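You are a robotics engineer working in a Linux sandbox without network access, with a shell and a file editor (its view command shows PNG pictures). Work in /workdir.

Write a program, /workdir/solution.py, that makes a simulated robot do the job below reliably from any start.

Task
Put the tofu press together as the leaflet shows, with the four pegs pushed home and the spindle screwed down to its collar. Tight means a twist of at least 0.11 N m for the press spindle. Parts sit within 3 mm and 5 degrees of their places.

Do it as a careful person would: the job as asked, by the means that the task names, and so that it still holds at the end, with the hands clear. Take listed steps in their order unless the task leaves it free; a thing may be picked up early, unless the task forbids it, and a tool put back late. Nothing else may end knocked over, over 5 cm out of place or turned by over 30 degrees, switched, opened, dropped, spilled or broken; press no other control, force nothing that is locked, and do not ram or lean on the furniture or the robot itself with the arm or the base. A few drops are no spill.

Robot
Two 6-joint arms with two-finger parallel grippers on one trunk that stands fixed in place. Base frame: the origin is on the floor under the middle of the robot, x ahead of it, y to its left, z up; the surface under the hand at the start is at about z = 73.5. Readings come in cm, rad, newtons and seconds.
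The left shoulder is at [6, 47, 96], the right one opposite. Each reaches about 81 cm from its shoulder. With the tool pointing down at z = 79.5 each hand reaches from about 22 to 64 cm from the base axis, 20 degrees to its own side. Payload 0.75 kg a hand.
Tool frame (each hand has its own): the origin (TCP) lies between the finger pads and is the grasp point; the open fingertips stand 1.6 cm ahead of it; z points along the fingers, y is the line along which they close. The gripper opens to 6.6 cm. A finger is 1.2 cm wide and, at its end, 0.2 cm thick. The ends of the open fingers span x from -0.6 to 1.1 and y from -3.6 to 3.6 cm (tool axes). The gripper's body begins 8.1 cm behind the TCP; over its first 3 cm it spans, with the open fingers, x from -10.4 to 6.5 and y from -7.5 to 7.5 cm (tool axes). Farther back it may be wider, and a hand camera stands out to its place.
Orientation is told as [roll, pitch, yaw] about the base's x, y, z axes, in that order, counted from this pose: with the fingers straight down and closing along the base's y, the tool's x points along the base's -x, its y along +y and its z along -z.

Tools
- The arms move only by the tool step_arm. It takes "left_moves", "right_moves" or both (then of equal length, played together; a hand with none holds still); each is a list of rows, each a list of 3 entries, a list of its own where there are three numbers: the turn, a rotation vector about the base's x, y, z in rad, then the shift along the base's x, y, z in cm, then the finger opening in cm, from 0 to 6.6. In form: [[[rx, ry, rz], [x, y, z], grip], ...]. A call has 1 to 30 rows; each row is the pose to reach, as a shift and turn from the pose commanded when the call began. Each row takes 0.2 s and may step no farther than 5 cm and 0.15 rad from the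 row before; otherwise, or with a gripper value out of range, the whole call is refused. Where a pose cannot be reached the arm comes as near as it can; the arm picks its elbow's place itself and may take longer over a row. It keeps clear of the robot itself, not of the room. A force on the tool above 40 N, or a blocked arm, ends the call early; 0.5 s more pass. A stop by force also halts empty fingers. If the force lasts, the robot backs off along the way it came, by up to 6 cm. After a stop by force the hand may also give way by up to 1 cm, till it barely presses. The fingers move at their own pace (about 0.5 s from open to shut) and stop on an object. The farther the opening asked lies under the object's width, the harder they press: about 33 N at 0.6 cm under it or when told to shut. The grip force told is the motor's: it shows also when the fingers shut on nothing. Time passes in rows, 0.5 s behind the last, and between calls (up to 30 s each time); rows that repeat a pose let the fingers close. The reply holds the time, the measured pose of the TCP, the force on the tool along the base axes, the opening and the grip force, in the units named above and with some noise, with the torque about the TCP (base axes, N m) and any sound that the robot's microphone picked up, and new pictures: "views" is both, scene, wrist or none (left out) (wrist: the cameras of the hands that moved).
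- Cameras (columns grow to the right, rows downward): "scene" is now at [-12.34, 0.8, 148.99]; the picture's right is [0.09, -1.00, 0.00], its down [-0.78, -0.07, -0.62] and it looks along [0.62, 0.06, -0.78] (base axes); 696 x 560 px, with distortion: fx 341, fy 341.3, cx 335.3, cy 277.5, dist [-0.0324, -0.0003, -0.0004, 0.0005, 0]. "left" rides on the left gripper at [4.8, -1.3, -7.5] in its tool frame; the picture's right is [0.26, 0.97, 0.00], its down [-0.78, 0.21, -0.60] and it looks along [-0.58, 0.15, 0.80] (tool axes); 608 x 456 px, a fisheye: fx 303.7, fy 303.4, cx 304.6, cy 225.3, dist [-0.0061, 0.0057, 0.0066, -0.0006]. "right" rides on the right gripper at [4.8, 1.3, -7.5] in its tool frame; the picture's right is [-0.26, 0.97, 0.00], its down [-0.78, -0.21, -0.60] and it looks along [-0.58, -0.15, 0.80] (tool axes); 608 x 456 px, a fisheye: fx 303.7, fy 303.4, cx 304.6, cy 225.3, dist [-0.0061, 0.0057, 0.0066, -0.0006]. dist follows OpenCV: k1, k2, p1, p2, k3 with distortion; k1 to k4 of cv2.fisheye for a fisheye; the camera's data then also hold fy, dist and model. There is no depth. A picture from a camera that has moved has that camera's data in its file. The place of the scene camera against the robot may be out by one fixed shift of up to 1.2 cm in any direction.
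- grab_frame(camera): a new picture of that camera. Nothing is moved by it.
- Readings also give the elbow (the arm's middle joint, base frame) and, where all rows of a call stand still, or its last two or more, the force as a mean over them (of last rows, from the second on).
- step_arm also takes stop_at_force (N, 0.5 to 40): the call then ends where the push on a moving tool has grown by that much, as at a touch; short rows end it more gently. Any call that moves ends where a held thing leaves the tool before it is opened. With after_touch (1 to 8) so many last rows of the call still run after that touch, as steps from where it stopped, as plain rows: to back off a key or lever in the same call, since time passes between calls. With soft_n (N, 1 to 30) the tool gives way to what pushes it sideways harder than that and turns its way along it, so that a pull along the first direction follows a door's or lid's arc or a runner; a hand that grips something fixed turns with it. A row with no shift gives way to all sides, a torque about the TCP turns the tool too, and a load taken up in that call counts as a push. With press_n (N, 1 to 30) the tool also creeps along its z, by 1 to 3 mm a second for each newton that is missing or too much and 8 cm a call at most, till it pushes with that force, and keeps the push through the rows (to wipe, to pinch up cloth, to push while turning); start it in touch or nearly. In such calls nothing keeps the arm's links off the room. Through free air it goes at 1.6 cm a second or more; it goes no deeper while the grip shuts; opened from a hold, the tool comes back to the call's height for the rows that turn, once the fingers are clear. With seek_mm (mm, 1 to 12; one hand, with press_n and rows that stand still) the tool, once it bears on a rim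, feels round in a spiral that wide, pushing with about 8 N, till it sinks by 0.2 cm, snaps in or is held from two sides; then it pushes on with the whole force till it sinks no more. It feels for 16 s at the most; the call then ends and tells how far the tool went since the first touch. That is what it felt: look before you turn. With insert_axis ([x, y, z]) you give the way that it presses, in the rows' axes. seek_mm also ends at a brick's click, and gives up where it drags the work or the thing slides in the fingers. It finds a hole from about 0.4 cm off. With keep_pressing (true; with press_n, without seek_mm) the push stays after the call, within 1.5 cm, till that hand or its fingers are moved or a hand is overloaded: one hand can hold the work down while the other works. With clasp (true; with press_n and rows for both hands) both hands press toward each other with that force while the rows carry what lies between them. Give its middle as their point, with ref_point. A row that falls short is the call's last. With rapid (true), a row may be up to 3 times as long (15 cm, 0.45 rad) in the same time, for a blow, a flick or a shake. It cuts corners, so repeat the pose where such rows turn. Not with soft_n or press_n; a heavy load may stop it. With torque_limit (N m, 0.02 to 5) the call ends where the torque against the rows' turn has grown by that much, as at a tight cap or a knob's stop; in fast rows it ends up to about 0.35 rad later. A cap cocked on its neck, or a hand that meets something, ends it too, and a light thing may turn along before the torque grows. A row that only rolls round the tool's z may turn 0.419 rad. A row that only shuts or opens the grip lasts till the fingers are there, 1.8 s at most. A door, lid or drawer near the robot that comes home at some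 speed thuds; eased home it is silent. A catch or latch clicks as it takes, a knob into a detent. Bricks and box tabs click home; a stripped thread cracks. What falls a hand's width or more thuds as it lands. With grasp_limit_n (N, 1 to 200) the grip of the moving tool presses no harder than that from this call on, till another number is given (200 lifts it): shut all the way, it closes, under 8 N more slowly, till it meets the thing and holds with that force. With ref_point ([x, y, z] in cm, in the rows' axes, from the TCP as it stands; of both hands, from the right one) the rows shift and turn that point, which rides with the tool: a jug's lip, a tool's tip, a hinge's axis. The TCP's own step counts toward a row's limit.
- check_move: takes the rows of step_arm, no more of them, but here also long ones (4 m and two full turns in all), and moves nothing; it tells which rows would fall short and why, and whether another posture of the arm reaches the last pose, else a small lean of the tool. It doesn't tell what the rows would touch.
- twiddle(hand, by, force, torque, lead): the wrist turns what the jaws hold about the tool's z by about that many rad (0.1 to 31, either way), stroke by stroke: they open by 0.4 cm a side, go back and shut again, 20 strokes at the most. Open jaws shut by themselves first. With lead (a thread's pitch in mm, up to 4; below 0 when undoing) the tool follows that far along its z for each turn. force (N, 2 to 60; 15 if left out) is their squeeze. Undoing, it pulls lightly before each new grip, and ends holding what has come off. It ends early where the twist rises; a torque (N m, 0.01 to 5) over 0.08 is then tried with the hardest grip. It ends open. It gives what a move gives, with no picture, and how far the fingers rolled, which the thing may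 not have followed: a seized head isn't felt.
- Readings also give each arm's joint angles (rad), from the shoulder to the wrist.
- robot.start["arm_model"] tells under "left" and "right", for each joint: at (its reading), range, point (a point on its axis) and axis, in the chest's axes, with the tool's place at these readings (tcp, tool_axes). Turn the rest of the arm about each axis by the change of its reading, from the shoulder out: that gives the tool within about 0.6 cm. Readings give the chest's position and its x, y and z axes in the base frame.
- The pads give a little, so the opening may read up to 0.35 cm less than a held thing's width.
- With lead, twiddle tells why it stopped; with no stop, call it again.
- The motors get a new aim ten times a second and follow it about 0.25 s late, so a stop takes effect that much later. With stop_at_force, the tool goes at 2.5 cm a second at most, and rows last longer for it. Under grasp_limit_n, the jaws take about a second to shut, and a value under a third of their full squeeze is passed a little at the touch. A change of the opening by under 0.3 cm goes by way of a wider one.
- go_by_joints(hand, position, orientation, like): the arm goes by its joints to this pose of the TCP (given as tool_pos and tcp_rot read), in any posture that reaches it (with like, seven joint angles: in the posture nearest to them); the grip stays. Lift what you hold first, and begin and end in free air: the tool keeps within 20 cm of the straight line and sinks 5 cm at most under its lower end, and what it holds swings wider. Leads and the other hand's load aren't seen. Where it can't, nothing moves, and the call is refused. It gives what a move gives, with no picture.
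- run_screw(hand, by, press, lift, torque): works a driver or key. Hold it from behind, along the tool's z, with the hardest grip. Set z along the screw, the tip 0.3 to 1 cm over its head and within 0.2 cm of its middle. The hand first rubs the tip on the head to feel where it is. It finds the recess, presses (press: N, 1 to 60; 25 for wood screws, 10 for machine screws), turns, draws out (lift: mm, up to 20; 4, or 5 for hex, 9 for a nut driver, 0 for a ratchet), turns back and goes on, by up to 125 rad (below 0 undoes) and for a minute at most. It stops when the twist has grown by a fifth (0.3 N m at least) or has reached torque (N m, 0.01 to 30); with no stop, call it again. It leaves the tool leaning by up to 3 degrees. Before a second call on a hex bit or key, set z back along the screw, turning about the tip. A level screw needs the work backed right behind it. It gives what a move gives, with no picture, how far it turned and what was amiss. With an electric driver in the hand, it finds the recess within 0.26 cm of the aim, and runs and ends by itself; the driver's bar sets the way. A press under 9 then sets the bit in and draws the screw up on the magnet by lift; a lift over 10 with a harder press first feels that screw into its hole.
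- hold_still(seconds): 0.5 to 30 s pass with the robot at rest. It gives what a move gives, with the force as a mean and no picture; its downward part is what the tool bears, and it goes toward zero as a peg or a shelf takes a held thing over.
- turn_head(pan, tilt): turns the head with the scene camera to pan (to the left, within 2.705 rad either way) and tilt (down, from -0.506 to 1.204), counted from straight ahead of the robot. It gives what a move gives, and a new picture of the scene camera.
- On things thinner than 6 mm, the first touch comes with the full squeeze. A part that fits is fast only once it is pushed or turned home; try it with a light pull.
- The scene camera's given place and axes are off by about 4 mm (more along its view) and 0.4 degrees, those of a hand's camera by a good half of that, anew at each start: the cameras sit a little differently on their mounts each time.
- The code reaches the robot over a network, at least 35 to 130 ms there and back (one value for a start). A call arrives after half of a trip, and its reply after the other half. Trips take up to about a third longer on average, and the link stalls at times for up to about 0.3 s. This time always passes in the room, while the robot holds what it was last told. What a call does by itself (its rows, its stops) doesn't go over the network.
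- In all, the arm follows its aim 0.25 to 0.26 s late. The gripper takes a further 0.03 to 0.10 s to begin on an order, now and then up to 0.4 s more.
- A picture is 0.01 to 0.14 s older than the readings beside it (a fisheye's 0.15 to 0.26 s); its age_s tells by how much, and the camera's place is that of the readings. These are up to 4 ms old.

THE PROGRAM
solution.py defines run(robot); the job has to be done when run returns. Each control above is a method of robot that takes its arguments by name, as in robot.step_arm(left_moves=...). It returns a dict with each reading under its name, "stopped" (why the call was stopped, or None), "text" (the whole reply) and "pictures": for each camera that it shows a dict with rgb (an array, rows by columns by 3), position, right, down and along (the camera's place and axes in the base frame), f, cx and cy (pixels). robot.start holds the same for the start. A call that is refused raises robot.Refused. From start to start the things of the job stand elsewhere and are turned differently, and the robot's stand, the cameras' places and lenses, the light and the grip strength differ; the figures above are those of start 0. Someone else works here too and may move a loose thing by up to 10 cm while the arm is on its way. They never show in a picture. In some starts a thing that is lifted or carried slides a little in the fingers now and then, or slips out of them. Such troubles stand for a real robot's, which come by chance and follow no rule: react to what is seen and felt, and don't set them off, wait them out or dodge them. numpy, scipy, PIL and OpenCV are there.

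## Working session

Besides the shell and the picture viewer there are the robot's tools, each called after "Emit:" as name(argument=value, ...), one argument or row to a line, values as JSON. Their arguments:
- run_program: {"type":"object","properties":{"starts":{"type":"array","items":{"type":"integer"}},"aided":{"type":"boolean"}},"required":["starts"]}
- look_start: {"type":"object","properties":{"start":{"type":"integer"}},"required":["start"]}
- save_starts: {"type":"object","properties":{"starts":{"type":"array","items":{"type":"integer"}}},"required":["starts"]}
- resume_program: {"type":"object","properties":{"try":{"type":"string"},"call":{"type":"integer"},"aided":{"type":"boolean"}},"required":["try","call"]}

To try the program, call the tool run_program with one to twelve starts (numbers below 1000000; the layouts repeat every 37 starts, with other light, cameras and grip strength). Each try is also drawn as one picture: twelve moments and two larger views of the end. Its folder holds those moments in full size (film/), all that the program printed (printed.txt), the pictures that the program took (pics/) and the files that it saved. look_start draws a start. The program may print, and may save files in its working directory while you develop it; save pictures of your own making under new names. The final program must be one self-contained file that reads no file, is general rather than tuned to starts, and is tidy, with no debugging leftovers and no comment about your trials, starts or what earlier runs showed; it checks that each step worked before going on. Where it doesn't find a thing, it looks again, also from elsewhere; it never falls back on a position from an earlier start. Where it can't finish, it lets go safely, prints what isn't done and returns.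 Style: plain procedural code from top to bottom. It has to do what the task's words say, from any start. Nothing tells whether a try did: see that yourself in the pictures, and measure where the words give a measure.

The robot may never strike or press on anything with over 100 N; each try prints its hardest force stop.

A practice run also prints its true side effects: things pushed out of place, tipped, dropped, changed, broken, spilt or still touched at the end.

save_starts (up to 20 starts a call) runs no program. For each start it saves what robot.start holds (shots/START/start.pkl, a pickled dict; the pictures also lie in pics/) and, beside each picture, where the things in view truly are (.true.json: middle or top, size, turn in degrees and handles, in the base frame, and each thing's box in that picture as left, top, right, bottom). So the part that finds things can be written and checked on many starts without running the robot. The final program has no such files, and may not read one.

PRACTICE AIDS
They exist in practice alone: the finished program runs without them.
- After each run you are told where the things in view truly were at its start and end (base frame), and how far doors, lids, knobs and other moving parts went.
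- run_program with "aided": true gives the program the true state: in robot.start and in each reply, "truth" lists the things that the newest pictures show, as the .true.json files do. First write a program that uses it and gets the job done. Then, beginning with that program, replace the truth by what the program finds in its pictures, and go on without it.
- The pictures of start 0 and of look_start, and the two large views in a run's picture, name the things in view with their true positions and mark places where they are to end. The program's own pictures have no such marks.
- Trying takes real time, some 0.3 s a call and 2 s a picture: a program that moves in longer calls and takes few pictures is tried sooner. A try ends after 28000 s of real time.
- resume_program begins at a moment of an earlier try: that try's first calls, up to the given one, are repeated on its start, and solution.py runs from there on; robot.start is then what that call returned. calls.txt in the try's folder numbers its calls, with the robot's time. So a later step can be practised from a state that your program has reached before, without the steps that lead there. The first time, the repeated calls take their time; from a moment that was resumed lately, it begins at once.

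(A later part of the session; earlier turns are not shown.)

```bash
cd /workdir; cat > dev/lib1.py <<'E'
import numpy as np, cv2, pickle, time
from scipy.spatial.transform import Rotation as Rot
R0=np.diag([-1.,1,-1])
def eul(r): return Rot.from_euler('xyz',r).as_matrix()@R0
def Rz(a): c,s=np.cos(a),np.sin(a); return np.array([[c,-s,0],[s,c,0],[0,0,1.]])
def Ry(a): c,s=np.cos(a),np.sin(a); return np.array([[c,0,s],[0,1.,0],[-s,0,c]])
def Rx(a): c,s=np.cos(a),np.sin(a); return np.array([[1.,0,0],[0,c,-s],[0,s,c]])
SH={'left':np.array([6,47,96.]),'right':np.array([6,-47,96.])}
UP,OFF,FORE,HAND=np.hypot(30,6),np.arctan2(6,30),30.0,19.97
LO=np.array([-3.05,-1.81,0.33,-3.0,-1.8,-3.0]);HI=np.array([3.05,1.2,3.1,3.0,2.17,3.0])
def fk(h,q):
    w=Rz(q[0])@np.array([UP*np.sin(q[1]+OFF)+FORE*np.sin(q[1]+q[2]),0,UP*np.cos(q[1]+OFF)+FORE*np.cos(q[1]+q[2])])
    R=Rz(q[0])@Ry(q[1]+q[2])@Rz(q[3])@Ry(q[4])@Rz(q[5])
    return SH[h]+w+HAND*R[:,2],R
def ik(h,p,R,lim=True):
    w=np.array(p)-HAND*R[:,2]-SH[h]; r=np.hypot(w[0],w[1]); d=np.linalg.norm(w)
    c=(d*d-UP*UP-FORE*FORE)/(2*UP*FORE)
    if abs(c)>1: return None
    e=np.arccos(c); a=np.arctan2(r,w[2])-np.arctan2(FORE*np.sin(e),UP+FORE*c)
    q=[np.arctan2(w[1],w[0]),a-OFF,e+OFF]
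    M=(Rz(q[0])@Ry(q[1]+q[2])).T@R
    q=np.array(q+[np.arctan2(M[1,2],M[0,2]),np.arccos(np.clip(M[2,2],-1,1)),np.arctan2(M[2,1],-M[2,0])])
    if lim and ((q<LO).any() or (q>HI).any()): return None
    return q
S={}
LOG=[]
def init(robot):
    S['robot']=robot; S['r']=robot.start
    for h in ('left','right'):
        S[h]=dict(p=np.array(robot.start[h+'_tool_pos'],float),R=eul(robot.start[h+'_tcp_rot']),g=6.6)
def send(h,poses,g=None,**kw):
    c=S[h]; g=c['g'] if g is None else g
    for i in range(0,len(poses),30):
        P=poses[i:i+30]
        rows=[[list(Rot.from_matrix(R@c['R'].T).as_rotvec()),list(p-c['p']),g] for p,R in P]
        t0=time.time()
        r=S['robot'].step_arm(**{h+'_moves':rows},**kw)
        c['p'],c['R']=P[-1]; c['g']=g; S['r']=r
        LOG.append(dict(h=h,p=c['p'].copy(),R=c['R'].copy(),n=len(P),wall=time.time()-t0,r={k:v for k,v in r.items() if k!='pictures'}))
        if r['stopped'] or 'out of reach' in r['text']: print(r['stopped'],[l for l in r['text'].split('\n') if 'reach' in l])
        if r['stopped']: c['p'],c['R']=np.array(r[h+'_tool_pos']),eul(r[h+'_tcp_rot']); break
    return r
def go(h,p=None,R=None,g=None,v=3.5,w=0.13,hold=0,**kw):
    c=S[h]; p=c['p'] if p is None else np.array(p,float); R=c['R'] if R is None else R
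    d=p-c['p']; rv=Rot.from_matrix(R@c['R'].T).as_rotvec()
    n=max(1,int(np.ceil(max(np.linalg.norm(d)/v,np.linalg.norm(rv)/w))))
    P=[(c['p']+d*(i+1)/n,Rot.from_rotvec(rv*(i+1)/n).as_matrix()@c['R']) for i in range(n)]
    return send(h,P+[P[-1]]*hold,g,**kw)
def goq(h,q,g=None,hold=0,**kw):
    c=S[h]; q0=ik(h,c['p'],c['R'],False)
    for n in range(1,200):
        P=[fk(h,q0+(q-q0)*i/n) for i in range(n+1)]
        if all(np.linalg.norm(a[0]-b[0])<4.5 and Rot.from_matrix(a[1]@b[1].T).magnitude()<0.145 for a,b in zip(P,P[1:])): break
    return send(h,P[1:]+[P[-1]]*hold,g,**kw)
PICS=[]
def snap(c,tag=''):
    t0=time.time()
    r=S['robot'].grab_frame(camera=c)
    PICS.append(dict(cam=c,tag=tag,wall=time.time()-t0,pic=r['pictures'][c],r={k:v for k,v in r.items() if k!='pictures'},last={k:v for k,v in S['r'].items() if k!='pictures'}))
    return r
def dump():
    pickle.dump(dict(log=LOG,pics=PICS),open('data.pkl','wb'))
def lookpose(h,target,dist,R):
    s=1 if h=='left' else -1
    a=np.array([-0.5,0.135*s,0.855]); c=np.array([4.8,-1.3*s,-7.5])
    return np.array(target,float)-R@(c+a*dist)
def viewq(h,target,dist,az,el):
    """camera looks along azimuth az, elevation el below the horizon; choose the roll"""
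    s=1 if h=='left' else -1
    a=np.array([-0.5,0.135*s,0.855]); a/=np.linalg.norm(a)
    v=np.array([np.cos(el)*np.cos(az),np.cos(el)*np.sin(az),-np.sin(el)])
    A=Rot.align_vectors([v],[a])[0].as_matrix(); best=None
    q0=ik(h,S[h]['p'],S[h]['R'],False)
    for r in np.arange(0,6.28,0.1):
        R=Rot.from_rotvec(v*r).as_matrix()@A; p=lookpose(h,target,dist,R); q=ik(h,p,R)
        if q is None or q[4]<0.3: continue
        low=min((p+R@np.array([x,y,z]))[2] for x,y,z in [(0,3.6,1.6),(0,-3.6,1.6),(6.5,3,-7),(6.5,-3,-7),(-10.4,3,-8),(-10.4,-3,-8),(0,7.5,-8),(0,-7.5,-8)])
        c=np.abs(q-q0).max()*0.3+max(0,83-low)
        if best is None or c<best[0]: best=(c,q,low)
    return best
E
cat dev/lib1.py > solution.py; cat >> solution.py <<'E'
def run(robot):
    init(robot)
    T={}
    for t in robot.start['truth']: T.setdefault(t['name'],[]).append(np.array(t['centre']))
    park={'left':np.array([0.1,-0.5,1.7,0,1.7,0]),'right':np.array([-0.1,-0.5,1.7,0,1.7,0])}
    for h in park: goq(h,park[h])
    snap('scene')
    def L(h,t,d,az,el,low=82):
        b=viewq(h,t,d,np.radians(az),np.radians(el))
        if b is None or b[2]<low: print('skip',t,d,az,el,b and b[2]); return
        p,R=fk(h,b[1]); c=S[h]
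        q0=ik(h,c['p'],c['R'],False)
        if np.abs(q0-b[1]).max()>0.5:
            goq(h,q0-np.array([0,.12,0,0,0,0])); goq(h,b[1]-np.array([0,.12,0,0,0,0]))
        goq(h,b[1],hold=1); snap(h,(t,d,az,el))
    bed=T['press bed'][0]; lid=T['press lid'][0]; beam=T['press beam'][0]; sd=np.mean(T['long mould side']+T['short mould side'],0)
    L('left',sd,24,-90,55);L('left',sd,22,0,75);L('left',sd,22,90,55)
    L('left',beam,22,0,85);
    L('left',bed,26,0,85);L('left',bed,18,0,55);L('left',bed,18,-90,60);L('left',bed,22,-150,65)
    L('left',bed+[0,12,2],14,-10,45);L('left',bed+[0,12,2],14,-10,80);L('left',bed+[0,12,2],15,-160,60)
    L('left',lid+[0,0,2],15,-40,50);L('left',lid+[0,0,2],15,-40,85)
    L('left',bed,24,-40,60)
    q=ik('left',S['left']['p'],S['left']['R'],False)
    for d in [.004,.008,.012,.016,.02,.03,.04,.036,.032,.028,.024,.02,.016,.012,.006,0,-.01]:
        goq('left',q+d*np.array([1,1,-1,2,2,2]))
    snap('left')
    goq('left',park['left'])
    dump()
E
```

```text
(no output)
```

Emit:
run_program(
  starts=[1,2,5,6],
  aided=true,
)

```text
start 1: the program ran to its end; ended at 76 s after 68 calls; force stops 0; side effects: none; picture: runs/005_start1/film.png
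truly, at the start (base frame, cm): press bed middle [48.0, 2.5, 77.5], turned -90.0 degrees; long mould side middle [46.0, 43.5, 78.0], turned 0.0 degrees; short mould side middle [46.0, 34.5, 78.0], turned 0.0 degrees; drain slat middle [64.9, -12.4, 75.5], turned -9.0 degrees; press upright middle [54.6, -22.6, 83.5], turned -22.0 degrees; long mould side middle [46.0, 39.0, 78.0], turned 0.0 degrees; short mould side middle [46.0, 30.0, 78.0], turned 0.0 degrees; drain slat middle [44.7, -24.6, 75.5], turned -119.0 degrees; press upright middle [32.9, -39.7, 83.5], turned -53.0 degrees; locking peg middle [34.7, -17.5, 76.4], turned -90.0 degrees; locking peg middle [34.7, -22.5, 76.4], turned -90.0 degrees; locking peg middle [34.7, -27.5, 76.4], turned -90.0 degrees; locking peg middle [34.7, -32.5, 76.4], turned -90.0 degrees; press lid middle [33.8, 2.5, 77.3], turned -90.0 degrees; round pressure block middle [40.8, -37.4, 76.7], turned 25.0 degrees; press beam middle [46.0, 23.0, 75.8], turned 0.0 degrees
truly, at the end (base frame, cm): press bed middle [48.0, 2.5, 77.5], turned -90.0 degrees; long mould side middle [46.0, 43.5, 78.0], turned 0.0 degrees; short mould side middle [46.0, 34.5, 78.0], turned 0.0 degrees; drain slat middle [64.9, -12.4, 75.5], turned -9.0 degrees; press upright middle [54.6, -22.6, 83.5], turned -22.0 degrees; long mould side middle [46.0, 39.0, 78.0], turned 0.0 degrees; short mould side middle [46.0, 30.0, 78.0], turned 0.0 degrees; drain slat middle [44.7, -24.6, 75.5], turned -119.0 degrees; press upright middle [32.9, -39.7, 83.5], turned -53.0 degrees; locking peg middle [34.7, -17.5, 76.4], turned -90.0 degrees; locking peg middle [34.7, -22.5, 76.4], turned -90.0 degrees; locking peg middle [34.7, -27.5, 76.4], turned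 -90.0 degrees; locking peg middle [34.7, -32.5, 76.4], turned -90.0 degrees; press lid middle [33.8, 2.5, 77.3], turned -90.0 degrees; round pressure block middle [40.8, -37.4, 76.7], turned 25.0 degrees; press beam middle [46.0, 23.0, 75.8], turned 0.0 degrees
stopped in row 14 (left hand): the arm was blocked; the commanded pose is now the measured one []
stopped in row 3 (left hand): the arm was blocked; the commanded pose is now the measured one []
skip [48.  14.5 79.5] 14 -10 45 81.64595193581235

start 2: the program ran to its end; ended at 76 s after 68 calls; force stops 0; side effects: none; picture: runs/005_start2/film.png
truly, at the start (base frame, cm): press bed middle [48.0, 2.5, 77.5], turned -90.0 degrees; long mould side middle [46.0, 43.5, 78.0], turned 0.0 degrees; short mould side middle [46.0, 34.5, 78.0], turned 0.0 degrees; drain slat middle [45.0, -18.5, 75.5], turned -90.0 degrees; press upright middle [32.2, -37.9, 83.5], turned 172.0 degrees; long mould side middle [46.0, 39.0, 78.0], turned 0.0 degrees; short mould side middle [46.0, 30.0, 78.0], turned 0.0 degrees; drain slat middle [65.5, -39.0, 75.5], turned -4.0 degrees; press upright middle [67.1, -22.3, 83.5], turned -173.0 degrees; locking peg middle [34.7, -17.5, 76.4], turned -90.0 degrees; locking peg middle [34.7, -22.5, 76.4], turned -90.0 degrees; locking peg middle [34.7, -27.5, 76.4], turned -90.0 degrees; locking peg middle [34.7, -32.5, 76.4], turned -90.0 degrees; press lid middle [33.8, 2.5, 77.3], turned -90.0 degrees; round pressure block middle [37.5, -37.6, 76.7], turned -28.0 degrees; press beam middle [46.0, 23.0, 75.8], turned 0.0 degrees
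truly, at the end (base frame, cm): press bed middle [48.0, 2.5, 77.5], turned -90.0 degrees; long mould side middle [46.0, 43.5, 78.0], turned 0.0 degrees; short mould side middle [46.0, 34.5, 78.0], turned 0.0 degrees; drain slat middle [45.0, -18.5, 75.5], turned -90.0 degrees; press upright middle [32.2, -37.9, 83.5], turned 172.0 degrees; long mould side middle [46.0, 39.0, 78.0], turned 0.0 degrees; short mould side middle [46.0, 30.0, 78.0], turned 0.0 degrees; drain slat middle [65.5, -39.0, 75.5], turned -4.0 degrees; press upright middle [67.1, -22.3, 83.5], turned -173.0 degrees; locking peg middle [34.7, -17.5, 76.4], turned -90.0 degrees; locking peg middle [34.7, -22.5, 76.4], turned -90.0 degrees; locking peg middle [34.7, -27.5, 76.4], turned -90.0 degrees; locking peg middle [34.7, -32.5, 76.4], turned -90.0 degrees; press lid middle [33.8, 2.5, 77.3], turned -90.0 degrees; round pressure block middle [37.5, -37.6, 76.7], turned -28.0 degrees; press beam middle [46.0, 23.0, 75.8], turned 0.0 degrees
stopped in row 14 (left hand): the arm was blocked; the commanded pose is now the measured one []
stopped in row 3 (left hand): the arm was blocked; the commanded pose is now the measured one []
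None ['left hand out of reach, approached as far as the arm can: row 8 (row 8: the arm is stretched; short by 0.8 cm and 0.14 rad)']
skip [48.  14.5 79.5] 14 -10 45 81.64595193581235

start 5: the program ran to its end; ended at 87 s after 70 calls; force stops 0; side effects: none; picture: runs/005_start5/film.png
truly, at the start (base frame, cm): press bed middle [50.6, -2.0, 77.5], turned 95.0 degrees; long mould side middle [46.0, 43.5, 78.0], turned 0.0 degrees; short mould side middle [46.0, 34.5, 78.0], turned 0.0 degrees; drain slat middle [67.0, -12.5, 75.5], turned 128.0 degrees; press upright middle [48.9, -20.3, 83.5], turned -62.0 degrees; long mould side middle [46.0, 39.0, 78.0], turned 0.0 degrees; short mould side middle [46.0, 30.0, 78.0], turned 0.0 degrees; drain slat middle [37.0, -39.4, 75.5], turned 75.0 degrees; press upright middle [63.5, -33.1, 83.5], turned -33.0 degrees; locking peg middle [34.7, -17.5, 76.4], turned -90.0 degrees; locking peg middle [34.7, -22.5, 76.4], turned -90.0 degrees; locking peg middle [34.7, -27.5, 76.4], turned -90.0 degrees; locking peg middle [34.7, -32.5, 76.4], turned -90.0 degrees; press lid middle [33.8, 2.5, 77.3], turned -90.0 degrees; round pressure block middle [44.2, -29.8, 76.7], turned 11.0 degrees; press beam middle [41.2, 18.8, 75.8], turned -169.0 degrees
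truly, at the end (base frame, cm): press bed middle [50.6, -2.0, 77.5], turned 95.0 degrees; long mould side middle [46.0, 43.5, 78.0], turned 0.0 degrees; short mould side middle [46.0, 34.5, 78.0], turned 0.0 degrees; drain slat middle [67.0, -12.5, 75.5], turned 128.0 degrees; press upright middle [48.9, -20.3, 83.5], turned -62.0 degrees; long mould side middle [46.0, 39.0, 78.0], turned 0.0 degrees; short mould side middle [46.0, 30.0, 78.0], turned 0.0 degrees; drain slat middle [37.0, -39.4, 75.5], turned 75.0 degrees; press upright middle [63.5, -33.1, 83.5], turned -33.0 degrees; locking peg middle [34.7, -17.5, 76.4], turned -90.0 degrees; locking peg middle [34.7, -22.5, 76.4], turned -90.0 degrees; locking peg middle [34.7, -27.5, 76.4], turned -90.0 degrees; locking peg middle [34.7, -32.5, 76.4], turned -90.0 degrees; press lid middle [33.8, 2.5, 77.3], turned -90.0 degrees; round pressure block middle [44.2, -29.8, 76.7], turned 11.0 degrees; press beam middle [41.2, 18.8, 75.8], turned -169.0 degrees
stopped in row 14 (left hand): the arm was blocked; the commanded pose is now the measured one []
stopped in row 3 (left hand): the arm was blocked; the commanded pose is now the measured one []
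None ['left hand out of reach, approached as far as the arm can: row 29 (row 29: the arm is stretched; short by 0.4 cm and 0.087 rad)']
None ['left hand out of reach, approached as far as the arm can: row 2 (row 2: the arm is stretched; short by 0.3 cm and 0.052 rad)']
skip [50.6 10.  79.5] 14 -10 45 81.64595193581235

start 6: the program ran to its end; ended at 76 s after 68 calls; force stops 0; side effects: none; picture: runs/005_start6/film.png
truly, at the start (base frame, cm): press bed middle [48.0, 2.5, 77.5], turned -90.0 degrees; long mould side middle [46.0, 43.5, 78.0], turned 0.0 degrees; short mould side middle [46.0, 34.5, 78.0], turned 0.0 degrees; drain slat middle [51.8, -37.6, 75.5], turned -14.0 degrees; press upright middle [65.8, -41.2, 83.5], turned 72.0 degrees; long mould side middle [46.0, 39.0, 78.0], turned 0.0 degrees; short mould side middle [46.0, 30.0, 78.0], turned 0.0 degrees; drain slat middle [37.7, -37.9, 75.5], turned -92.0 degrees; press upright middle [52.4, -20.3, 83.5], turned 113.0 degrees; locking peg middle [34.7, -17.5, 76.4], turned -90.0 degrees; locking peg middle [34.7, -22.5, 76.4], turned -90.0 degrees; locking peg middle [34.7, -27.5, 76.4], turned -90.0 degrees; locking peg middle [34.7, -32.5, 76.4], turned -90.0 degrees; press lid middle [33.8, 2.5, 77.3], turned -90.0 degrees; round pressure block middle [61.4, -30.4, 76.7], turned -42.0 degrees; press beam middle [46.0, 23.0, 75.8], turned 0.0 degrees
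truly, at the end (base frame, cm): press bed middle [48.0, 2.5, 77.5], turned -90.0 degrees; long mould side middle [46.0, 43.5, 78.0], turned 0.0 degrees; short mould side middle [46.0, 34.5, 78.0], turned 0.0 degrees; drain slat middle [51.8, -37.6, 75.5], turned -14.0 degrees; press upright middle [65.8, -41.2, 83.5], turned 72.0 degrees; long mould side middle [46.0, 39.0, 78.0], turned 0.0 degrees; short mould side middle [46.0, 30.0, 78.0], turned 0.0 degrees; drain slat middle [37.7, -37.9, 75.5], turned -92.0 degrees; press upright middle [52.4, -20.3, 83.5], turned 113.0 degrees; locking peg middle [34.7, -17.5, 76.4], turned -90.0 degrees; locking peg middle [34.7, -22.5, 76.4], turned -90.0 degrees; locking peg middle [34.7, -27.5, 76.4], turned -90.0 degrees; locking peg middle [34.7, -32.5, 76.4], turned -90.0 degrees; press lid middle [34.5, 2.4, 77.3], turned -91.0 degrees; round pressure block middle [61.4, -30.4, 76.7], turned -42.0 degrees; press beam middle [46.0, 23.0, 75.8], turned 0.0 degrees
stopped in row 2 (left hand): the arm was blocked; the commanded pose is now the measured one []
None ['left hand out of reach, approached as far as the arm can: row 2 (row 2: the arm is stretched; short by 0.7 cm and 0.14 rad)']
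skip [48.  14.5 79.5] 14 -10 45 81.64595193581235
```

```bash
cd /workdir; ls -la --time-style=full-iso runs/*/solution.py runs/*/printed.txt
```

```text
-rw-r--r-- 1 agent agent 1318 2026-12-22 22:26:36.482741719 +0000 runs/003_start0/printed.txt
-rw-r--r-- 1 agent agent 1936 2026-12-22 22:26:27.228514760 +0000 runs/003_start0/solution.py
-rw-r--r-- 1 agent agent  975 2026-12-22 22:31:12.504401875 +0000 runs/004_start0/printed.txt
-rw-r--r-- 1 agent agent 2964 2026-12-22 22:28:33.626752267 +0000 runs/004_start0/solution.py
-rw-r--r-- 1 agent agent  245 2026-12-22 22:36:19.110766293 +0000 runs/005_start1/printed.txt
-rw-r--r-- 1 agent agent 5816 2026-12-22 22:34:52.835331048 +0000 runs/005_start1/solution.py
-rw-r--r-- 1 agent agent  378 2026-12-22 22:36:19.918766328 +0000 runs/005_start2/printed.txt
-rw-r--r-- 1 agent agent 5816 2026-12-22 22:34:52.044064042 +0000 runs/005_start2/solution.py
-rw-r--r-- 1 agent agent  515 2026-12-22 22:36:31.026766796 +0000 runs/005_start5/printed.txt
-rw-r--r-- 1 agent agent 5816 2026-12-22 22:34:52.938239772 +0000 runs/005_start5/solution.py
-rw-r--r-- 1 agent agent  280 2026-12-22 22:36:15.498766141 +0000 runs/005_start6/printed.txt
-rw-r--r-- 1 agent agent 5816 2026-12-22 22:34:50.239238501 +0000 runs/005_start6/solution.py
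```

```bash
cd /workdir; cat > dev/an1.py <<'E'
import sys; sys.path.insert(0,'dev')
from lib1 import *
np.set_printoptions(suppress=True,linewidth=200,precision=3)
d=pickle.load(open('runs/005_start1/data.pkl','rb'))
for i,l in enumerate(d['log']):
    h=l['h'];r=l['r'];s=-1 if h=='left' else 1
    qm=np.array(r[h+'_joint angles'])[[0,1,3,4,5,6]]*[s,1,1,s,1,s]
    qc=ik(h,l['p'],l['R'],False)
    p,R=fk(h,qm)
    if i<14 or i>33: print(i,l['n'],r['t'],round(l['wall'],1),qc,((qm-qc)*1000).round(0),(p-r[h+'_tool_pos']).round(2),r[h+'_force'],'STOP' if r['stopped'] else '')
print([round(p['wall'],1) for p in d['pics']])
E
python3 dev/an1.py
```

```text
0 12 3.0 4.7 [ 0.1 -0.5  1.7 -0.   1.7  0. ] [  5.  22. -33. -21.  10.  -0.] [ 0.06 -0.    0.03] [5.7, -0.7, 5.5] 
1 10 5.6 3.9 [-0.1 -0.5  1.7  0.   1.7 -0. ] [-27.  13. -26.  26.  16. -21.] [ 0.04  0.03 -0.01] [4.4, 1.3, 5.5] 
2 1 6.4 0.9 [ 0.1  -0.62  1.7  -0.    1.7   0.  ] [ 20.  23. -26. -26.   3.  14.] [0.03 0.02 0.  ] [3.5, -2.0, 6.6] 
3 14 10.2 6.4 [ 0.406  0.429  1.765 -1.02   1.542 -0.528] [ -8. -28.   8.  15. -10.  -4.] [ 0.   -0.01  0.01] [3.2, 1.9, -3.4] STOP
4 3 11.5 2.3 [ 0.406  0.549  1.765 -1.02   1.542 -0.528] [-13. -31.   7.   8.  -3.   4.] [0.05 0.03 0.  ] [2.6, 0.7, -4.1] STOP
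5 8 13.7 3.7 [-0.022  0.195  1.934 -0.542  1.086 -0.495] [ 10.   9. -18.   3.  22.   6.] [0.07 0.02 0.04] [10.5, -0.5, -2.0] 
6 1 14.6 1.0 [-0.022  0.075  1.934 -0.542  1.086 -0.495] [  1.  12. -16.   1.  19.   8.] [ 0.03 -0.    0.06] [6.3, 0.6, -2.0] 
7 6 16.4 2.7 [-0.416  0.501  1.269  0.013  1.609 -1.173] [  2. -11.  10.  -8.   4.  28.] [-0.   -0.08 -0.01] [-12.8, 4.8, -2.7] 
8 3 17.6 2.4 [-0.416  0.621  1.269  0.013  1.609 -1.173] [  2. -12.   3.   6.   9.  25.] [ 0.02 -0.06  0.  ] [-6.4, 3.0, 1.6] 
9 6 19.5 3.3 [-0.347  0.524  1.478 -0.485  1.317 -0.722] [ -0.  19. -17.  10.  15.   3.] [ 0.04  0.01 -0.01] [13.6, -5.4, -2.0] 
10 2 20.5 1.9 [-0.347  0.404  1.478 -0.485  1.317 -0.722] [  3.  25. -15.   3.  15.  12.] [ 0.01 -0.02 -0.02] [8.0, -3.7, -2.3] 
11 5 22.1 2.5 [-0.674  0.689  0.779 -0.485  1.379 -1.46 ] [ -0.  20. -39.  10.  38.   6.] [-0.03 -0.11 -0.04] [-15.5, 12.2, -5.9] 
12 3 23.3 1.8 [-0.674  0.809  0.779 -0.485  1.379 -1.46 ] [  2.   4. -20.  12.  14.   6.] [ 0.04 -0.   -0.01] [2.4, -2.6, 3.9] 
13 2 24.3 1.6 [-0.674  0.689  0.779 -0.485  1.379 -1.46 ] [  2.  44. -27.  10.  24.   6.] [ 0.04 -0.01 -0.04] [-0.4, 0.5, -5.1] 
34 5 58.8 2.7 [-0.665  0.586  1.299 -0.492  1.134 -0.357] [ 5. 20. -7.  0. 14. 10.] [ 0.04  0.02 -0.1 ] [12.4, -9.9, -1.1] 
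35 1 59.6 1.6 [-0.661  0.59   1.295 -0.484  1.142 -0.349] [ 1. 16. -3. -1. 20.  9.] [ 0.03 -0.   -0.09] [-0.2, 0.0, -3.0] 
36 1 60.4 1.8 [-0.657  0.594  1.291 -0.476  1.15  -0.341] [ 1. 12.  1. -4. 14. 11.] [ 0.03  0.02 -0.11] [1.2, -3.0, -1.4] 
37 1 61.2 1.6 [-0.653  0.598  1.287 -0.468  1.158 -0.333] [ 2.  8. -1. -5. 22.  8.] [-0.02 -0.04 -0.07] [-7.7, 6.1, -2.9] 
38 1 62.0 1.0 [-0.649  0.602  1.283 -0.46   1.166 -0.325] [ 0.  4.  2. -3. 16.  7.] [ 0.01 -0.01 -0.09] [-8.8, 6.5, -0.6] 
39 1 62.8 1.3 [-0.645  0.606  1.279 -0.452  1.174 -0.317] [ 3. -0.  4. -4. 15. 10.] [ 0.01 -0.02 -0.08] [-7.1, 4.9, -0.9] 
40 1 63.5 1.2 [-0.635  0.616  1.269 -0.432  1.194 -0.297] [ 3. -2. -0. -4. 19. 11.] [ 0.01 -0.02 -0.03] [-11.9, 8.4, -1.1] 
41 1 64.5 1.2 [-0.625  0.626  1.259 -0.412  1.214 -0.277] [ 5.  1. -2. -5. 20. 19.] [ 0.01 -0.02 -0.05] [-11.6, 8.2, -0.5] 
42 1 65.3 2.0 [-0.629  0.622  1.263 -0.42   1.206 -0.285] [  9.   8. -10.   1.  28.  27.] [ 0.01 -0.   -0.06] [-5.3, 4.0, 0.2] 
43 1 66.1 1.6 [-0.633  0.618  1.267 -0.428  1.198 -0.293] [ 13.  12. -14.   4.  24.  22.] [ 0.03  0.   -0.05] [2.0, -1.2, 0.7] 
44 1 66.9 1.0 [-0.637  0.614  1.271 -0.436  1.19  -0.301] [ 10.  14. -14.   7.  20.  23.] [-0.01  0.    0.01] [9.4, -4.5, 0.3] 
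45 1 67.6 1.4 [-0.641  0.61   1.275 -0.444  1.182 -0.309] [ 14.  18. -18.  -1.  26.  28.] [ 0.03 -0.03  0.01] [8.0, -5.0, -0.4] 
46 1 68.4 1.5 [-0.645  0.606  1.279 -0.452  1.174 -0.317] [ 11.  22. -19.   5.  25.  24.] [ 0.04 -0.03  0.01] [12.5, -7.5, -0.4] 
47 1 69.2 1.1 [-0.649  0.602  1.283 -0.46   1.166 -0.325] [ 12.  25. -14.   4.  21.  21.] [ 0.03  0.01 -0.01] [13.9, -9.8, -1.1] 
48 1 69.9 1.3 [-0.653  0.598  1.287 -0.468  1.158 -0.333] [14. 22. -8.  0. 13. 26.] [ 0.07  0.01 -0.05] [12.5, -8.9, -0.9] 
49 1 70.7 2.2 [-0.659  0.592  1.293 -0.48   1.146 -0.345] [ 10.  26. -12.   4.  22.  26.] [ 0.   -0.03 -0.03] [12.9, -8.6, -2.4] 
50 1 71.5 1.4 [-0.665  0.586  1.299 -0.492  1.134 -0.357] [ 11.  25. -13.   2.  18.  25.] [ 0.07  0.03 -0.03] [11.0, -8.6, -2.0] 
51 1 72.3 1.3 [-0.675  0.576  1.309 -0.512  1.114 -0.377] [ 10.  26. -21.   9.  26.  17.] [ 0.05 -0.01  0.05] [11.3, -9.2, -3.0] 
52 14 75.7 5.2 [ 0.1 -0.5  1.7  0.   1.7 -0. ] [ 12.  32. -54. -19.  28.  31.] [0.03 0.02 0.02] [5.4, -0.6, 5.8] 
[2.2, 4.8, 2.1, 2.8, 2.3, 2.2, 1.9, 2.2, 2.1, 1.7, 2.8, 3.1, 1.7, 2.2, 1.7]
```

```bash
cd /workdir; ls runs/005_start1/film; python3 -c "
import cv2
im=cv2.imread('runs/005_start1/film.png');print(im.shape)
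"
```

```text
00_0s.png
01_6s.png
02_11s.png
03_18s.png
04_23s.png
05_34s.png
06_42s.png
07_52s.png
08_59s.png
09_65s.png
10_76s.png
11_76s.png
(1000, 1280, 3)
```

View /workdir/runs/005_start1/film.png

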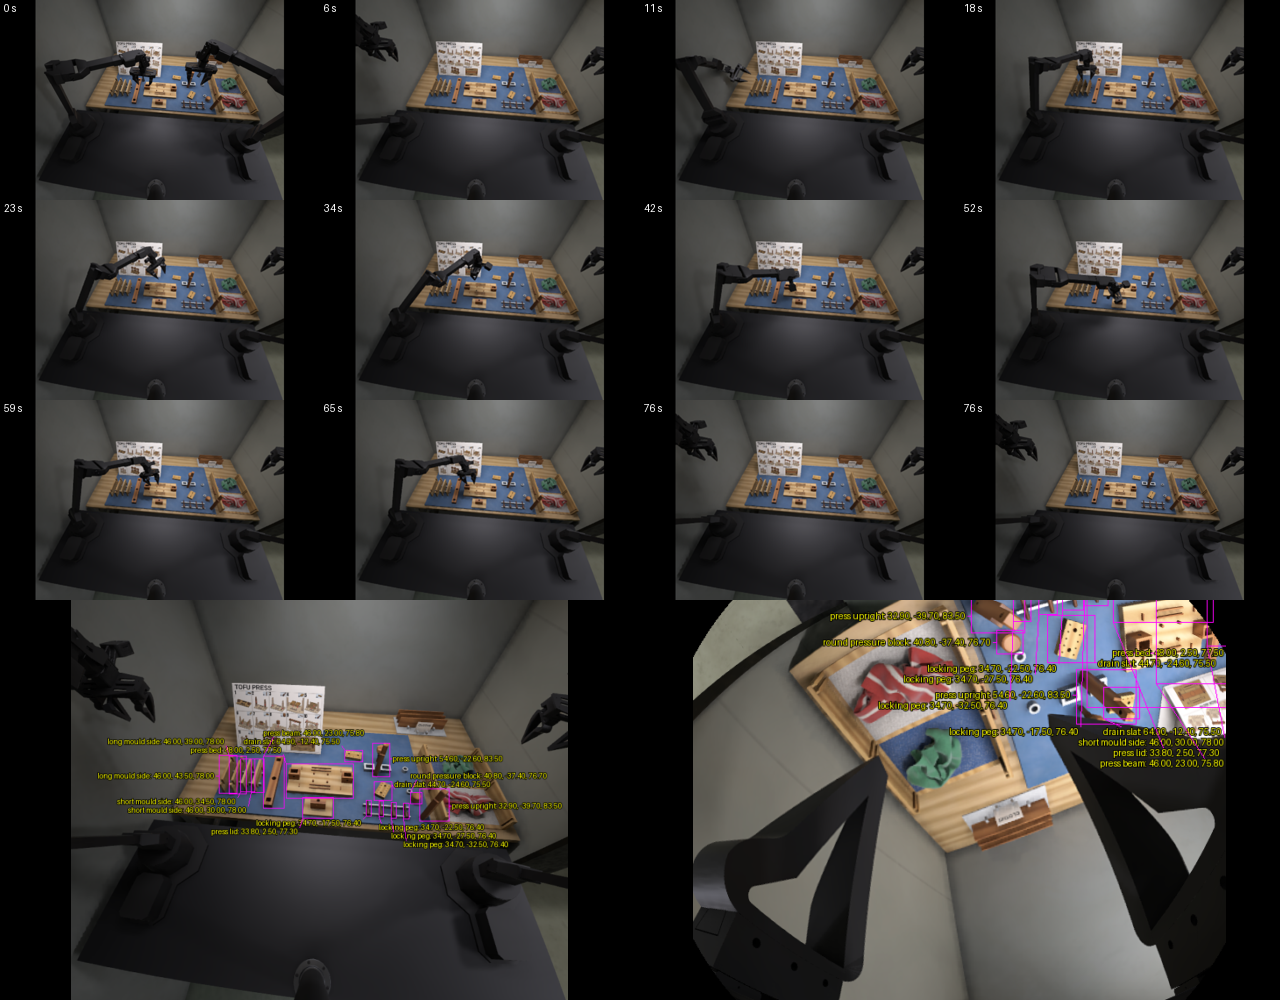

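```bash
cd /workdir; python3 -c "
import pickle,cv2,numpy as np
d=pickle.load(open('runs/005_start2/data.pkl','rb'))
ims=[p['pic']['rgb'][:,:,::-1] for p in d['pics']]
for i,p in enumerate(d['pics']):print(i,p['tag'])
cv2.imwrite('dev/a.png',np.vstack([np.hstack([ims[i] for i in r]) for r in ([1,3,4],[5,6,7],[9,10,11])]))
"
```

```text
0 
1 (array([46.  , 36.75, 78.  ]), 24, -90, 55)
2 (array([46.  , 36.75, 78.  ]), 22, 0, 75)
3 (array([46.  , 36.75, 78.  ]), 22, 90, 55)
4 (array([46. , 23. , 75.8]), 22, 0, 85)
5 (array([48. ,  2.5, 77.5]), 26, 0, 85)
6 (array([48. ,  2.5, 77.5]), 18, 0, 55)
7 (array([48. ,  2.5, 77.5]), 18, -90, 60)
8 (array([48. ,  2.5, 77.5]), 22, -150, 65)
9 (array([48. , 14.5, 79.5]), 14, -10, 80)
10 (array([48. , 14.5, 79.5]), 15, -160, 60)
11 (array([33.8,  2.5, 79.3]), 15, -40, 50)
12 (array([33.8,  2.5, 79.3]), 15, -40, 85)
13 (array([48. ,  2.5, 77.5]), 24, -40, 60)
14 
```

View /workdir/dev/a.png

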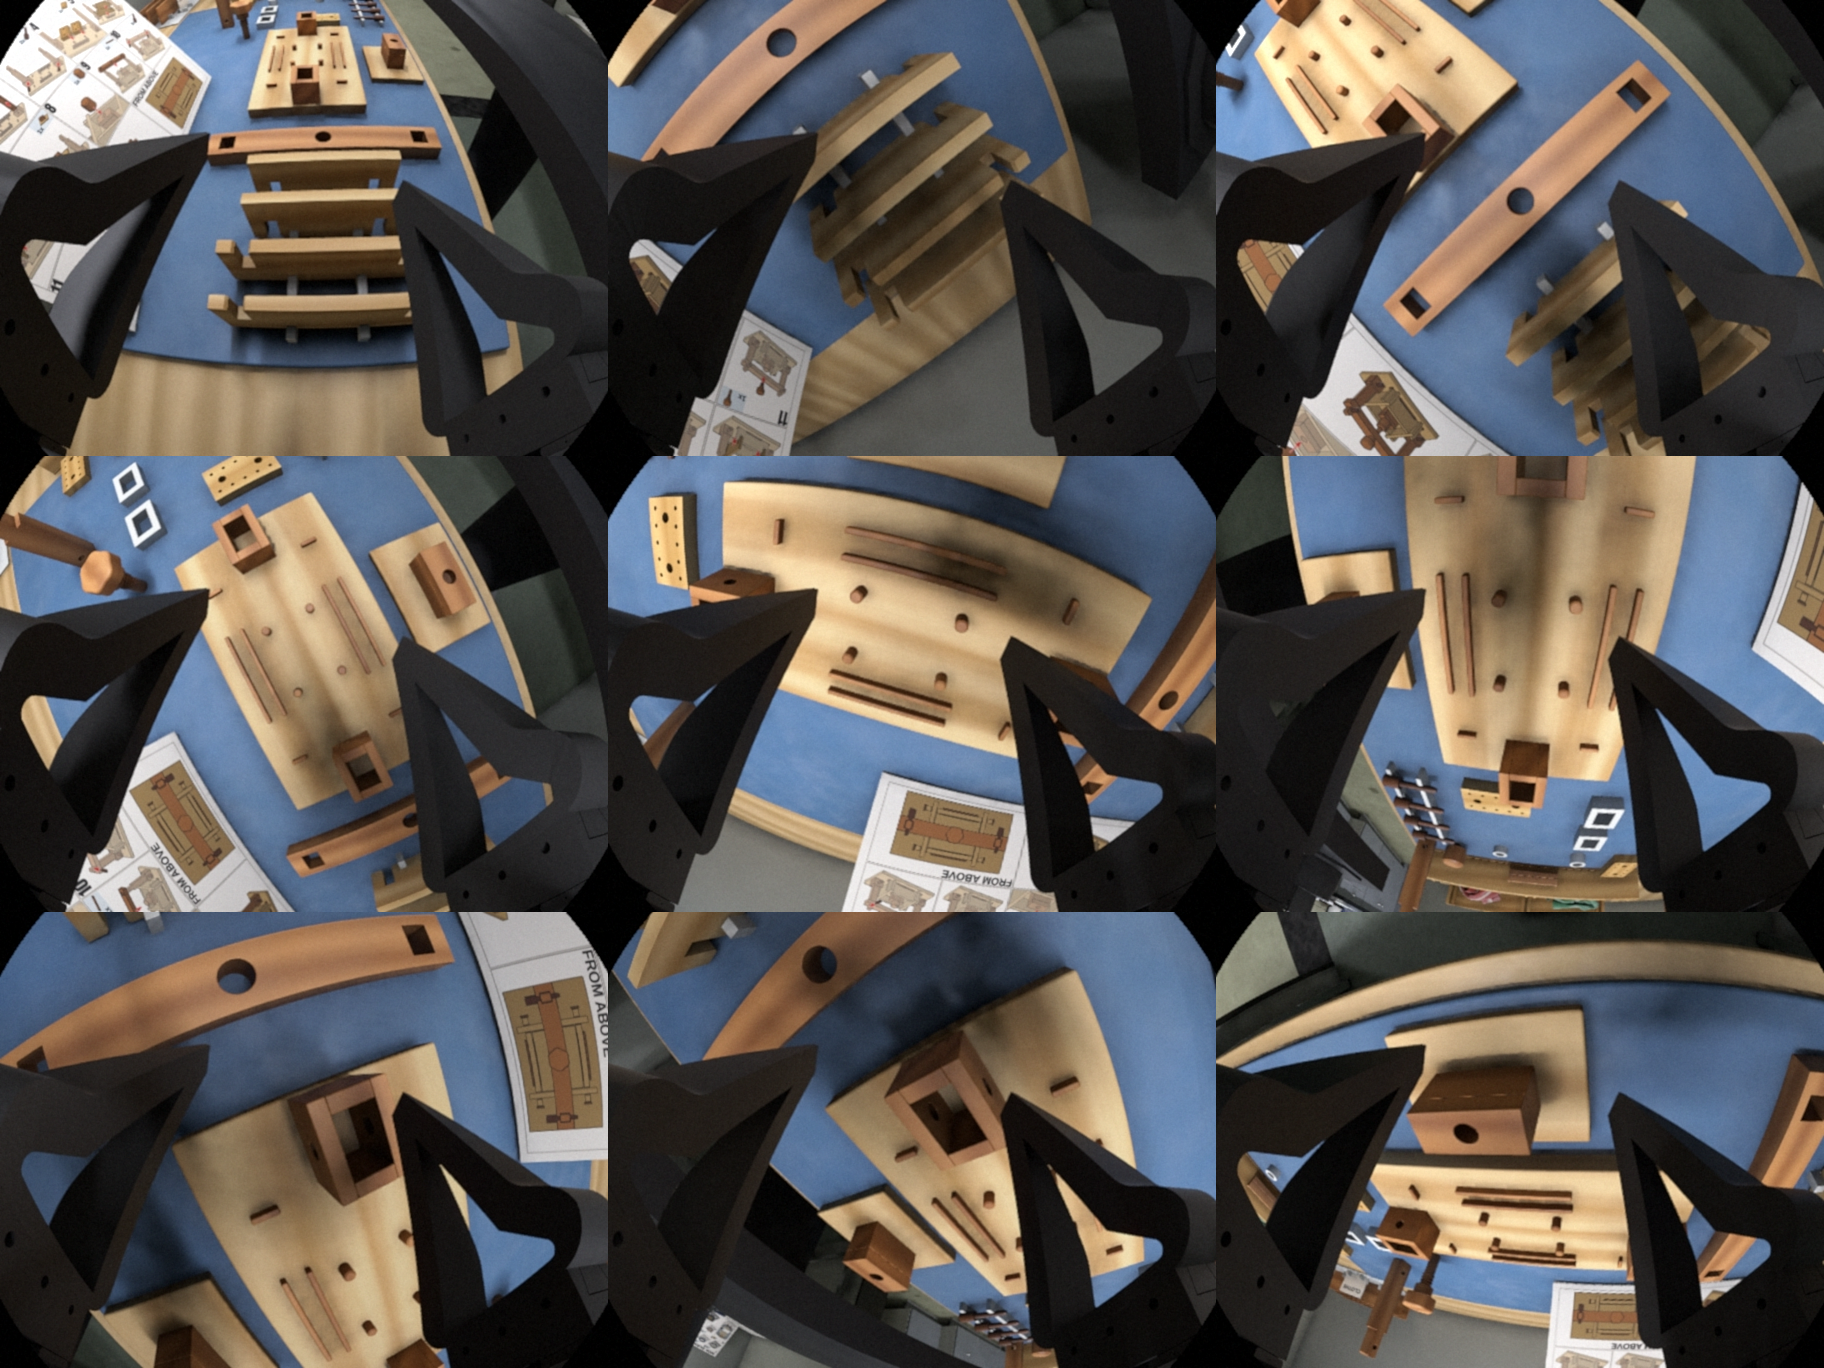

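```bash
cd /workdir; cat dev/lib1.py > solution.py; cat >> solution.py <<'E'
def run(robot):
    import os,socket
    print(os.cpu_count(),socket.gethostname(),os.getcwd())
    t0=time.process_time(); a=np.random.rand(300,300)
    for i in range(20): np.linalg.inv(a); np.sin(np.arange(1000000.))
    print('bench',time.process_time()-t0)
    init(robot)
    T={}
    for t in robot.start['truth']: T.setdefault(t['name'],[]).append(np.array(t['centre']))
    park={'left':np.array([-0.1,-0.5,1.7,0,1.7,0]),'right':np.array([0.1,-0.5,1.7,0,1.7,0])}
    for h in park: goq(h,park[h])
    snap('scene')
    def L(h,t,d,e,tag):
        R=eul(e); p=lookpose(h,t,d,R); q=ik(h,p,R)
        if q is None: print('skip',tag); return
        goq(h,q,hold=1); snap(h,tag)
    bed=T['press bed'][0]
    if abs(bed[1]-5.1)<.2:
        L('right',[34.7,-25,77],16,[0,0.3,0],'pegs')
        L('right',[34.7,-25,77],13,[0,0.7,0],'pegs')
        L('right',[34.7,-25,77],14,[0,0.2,1.3],'pegs')
        L('right',[49,-30,76],16,[0,0.4,0],'slat')
        L('right',[49,-30,76],15,[0,-0.2,0],'slat')
        L('right',[60,-33,80],16,[0,-0.6,0.3],'spindle')
        L('right',[60,-33,80],14,[0,-0.9,0.3],'spindle')
        L('right',[63,-28,80],18,[0,-0.9,0.8],'spindle')
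        L('right',[60.9,-14.7,80],17,[0,-0.7,0.9],'upr')
        L('right',[60.9,-14.7,89],15,[0,-0.8,0.9],'upr')
        L('right',[60.9,-14.7,89],17,[0,-0.6,0.1],'upr')
        L('right',[60.9,-14.7,81],19,[0,-0.5,0.1],'upr')
        L('right',[60,-33,82],19,[0,-0.2,0.1],'spindle')
        L('right',[60,-33,82],16,[0,0.5,0.1],'spindle')
        goq('right',park['right'])
    elif abs(bed[1]-7.5)<.2:
        # the two hands look at each other
        for h,s in (('left',1),('right',-1)):
            goq(h,ik(h,[42,13*s,104],eul([0,-0.2,-1.4*s])),hold=1)
        snap('left','hands');snap('right','hands');snap('scene','hands')
        for e in ([0,0,0],[0,0,-1.4],[0,-1.0,0.2]):
            goq('right',ik('right',[42,-13,99],eul(e)),hold=1); snap('left','hands');snap('right','hands')
        goq('right',park['right'])
        for h,s in (('left',1),('right',-1)):
            goq(h,ik(h,[55,20*s,108],eul([0,-1.0,-0.4*s])),hold=1)
            for g in (6.6,4.4,2.2,0):
                go(h,g=g,hold=2); snap(h,'fingers')
            goq(h,park[h])
    else:
        h='left'
        q=ik(h,[46,6,88],eul([0,-0.4,-0.7])); goq(h,q,hold=1); snap(h,'step')
        w=np.array([1,1,-1,1.5,1.5,1.5])
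        if abs(bed[1]-2.5)<.2:
            for d in list(np.arange(1,16)*.002)+list(.03+np.arange(1,21)*.0007)+list(.044-np.arange(1,13)*.002)+list(.02-np.arange(1,21)*.0007):
                goq(h,q+d*w)
                if len(LOG)%9==0: snap(h,'step')
            for i in range(3): go(h,hold=4)
        else:
            rng=np.random.default_rng(0)
            for k in range(8):
                q1=q+rng.uniform(-.01,.01,6)
                send(h,[fk(h,q1-w*a) for a in (.05,.05,.03,.02,.012,.006,0)])
            snap(h,'step')
            for k in range(8):
                q1=q+rng.uniform(-.01,.01,6)
                send(h,[fk(h,q1+np.array([.6,1.1,1.1,1,1,1])*a*(-1)**i) for i,a in enumerate([.03,.026,.022,.019,.016,.014,.012,.010,.008,0])])
            snap(h,'step')
    dump()
E
python3 - <<'E'
import numpy as np,time,socket
t0=time.process_time(); a=np.random.rand(300,300)
for i in range(20): np.linalg.inv(a); np.sin(np.arange(1000000.))
print('bench',time.process_time()-t0,socket.gethostname())
E
```

```text
bench 0.646765056 vm
```

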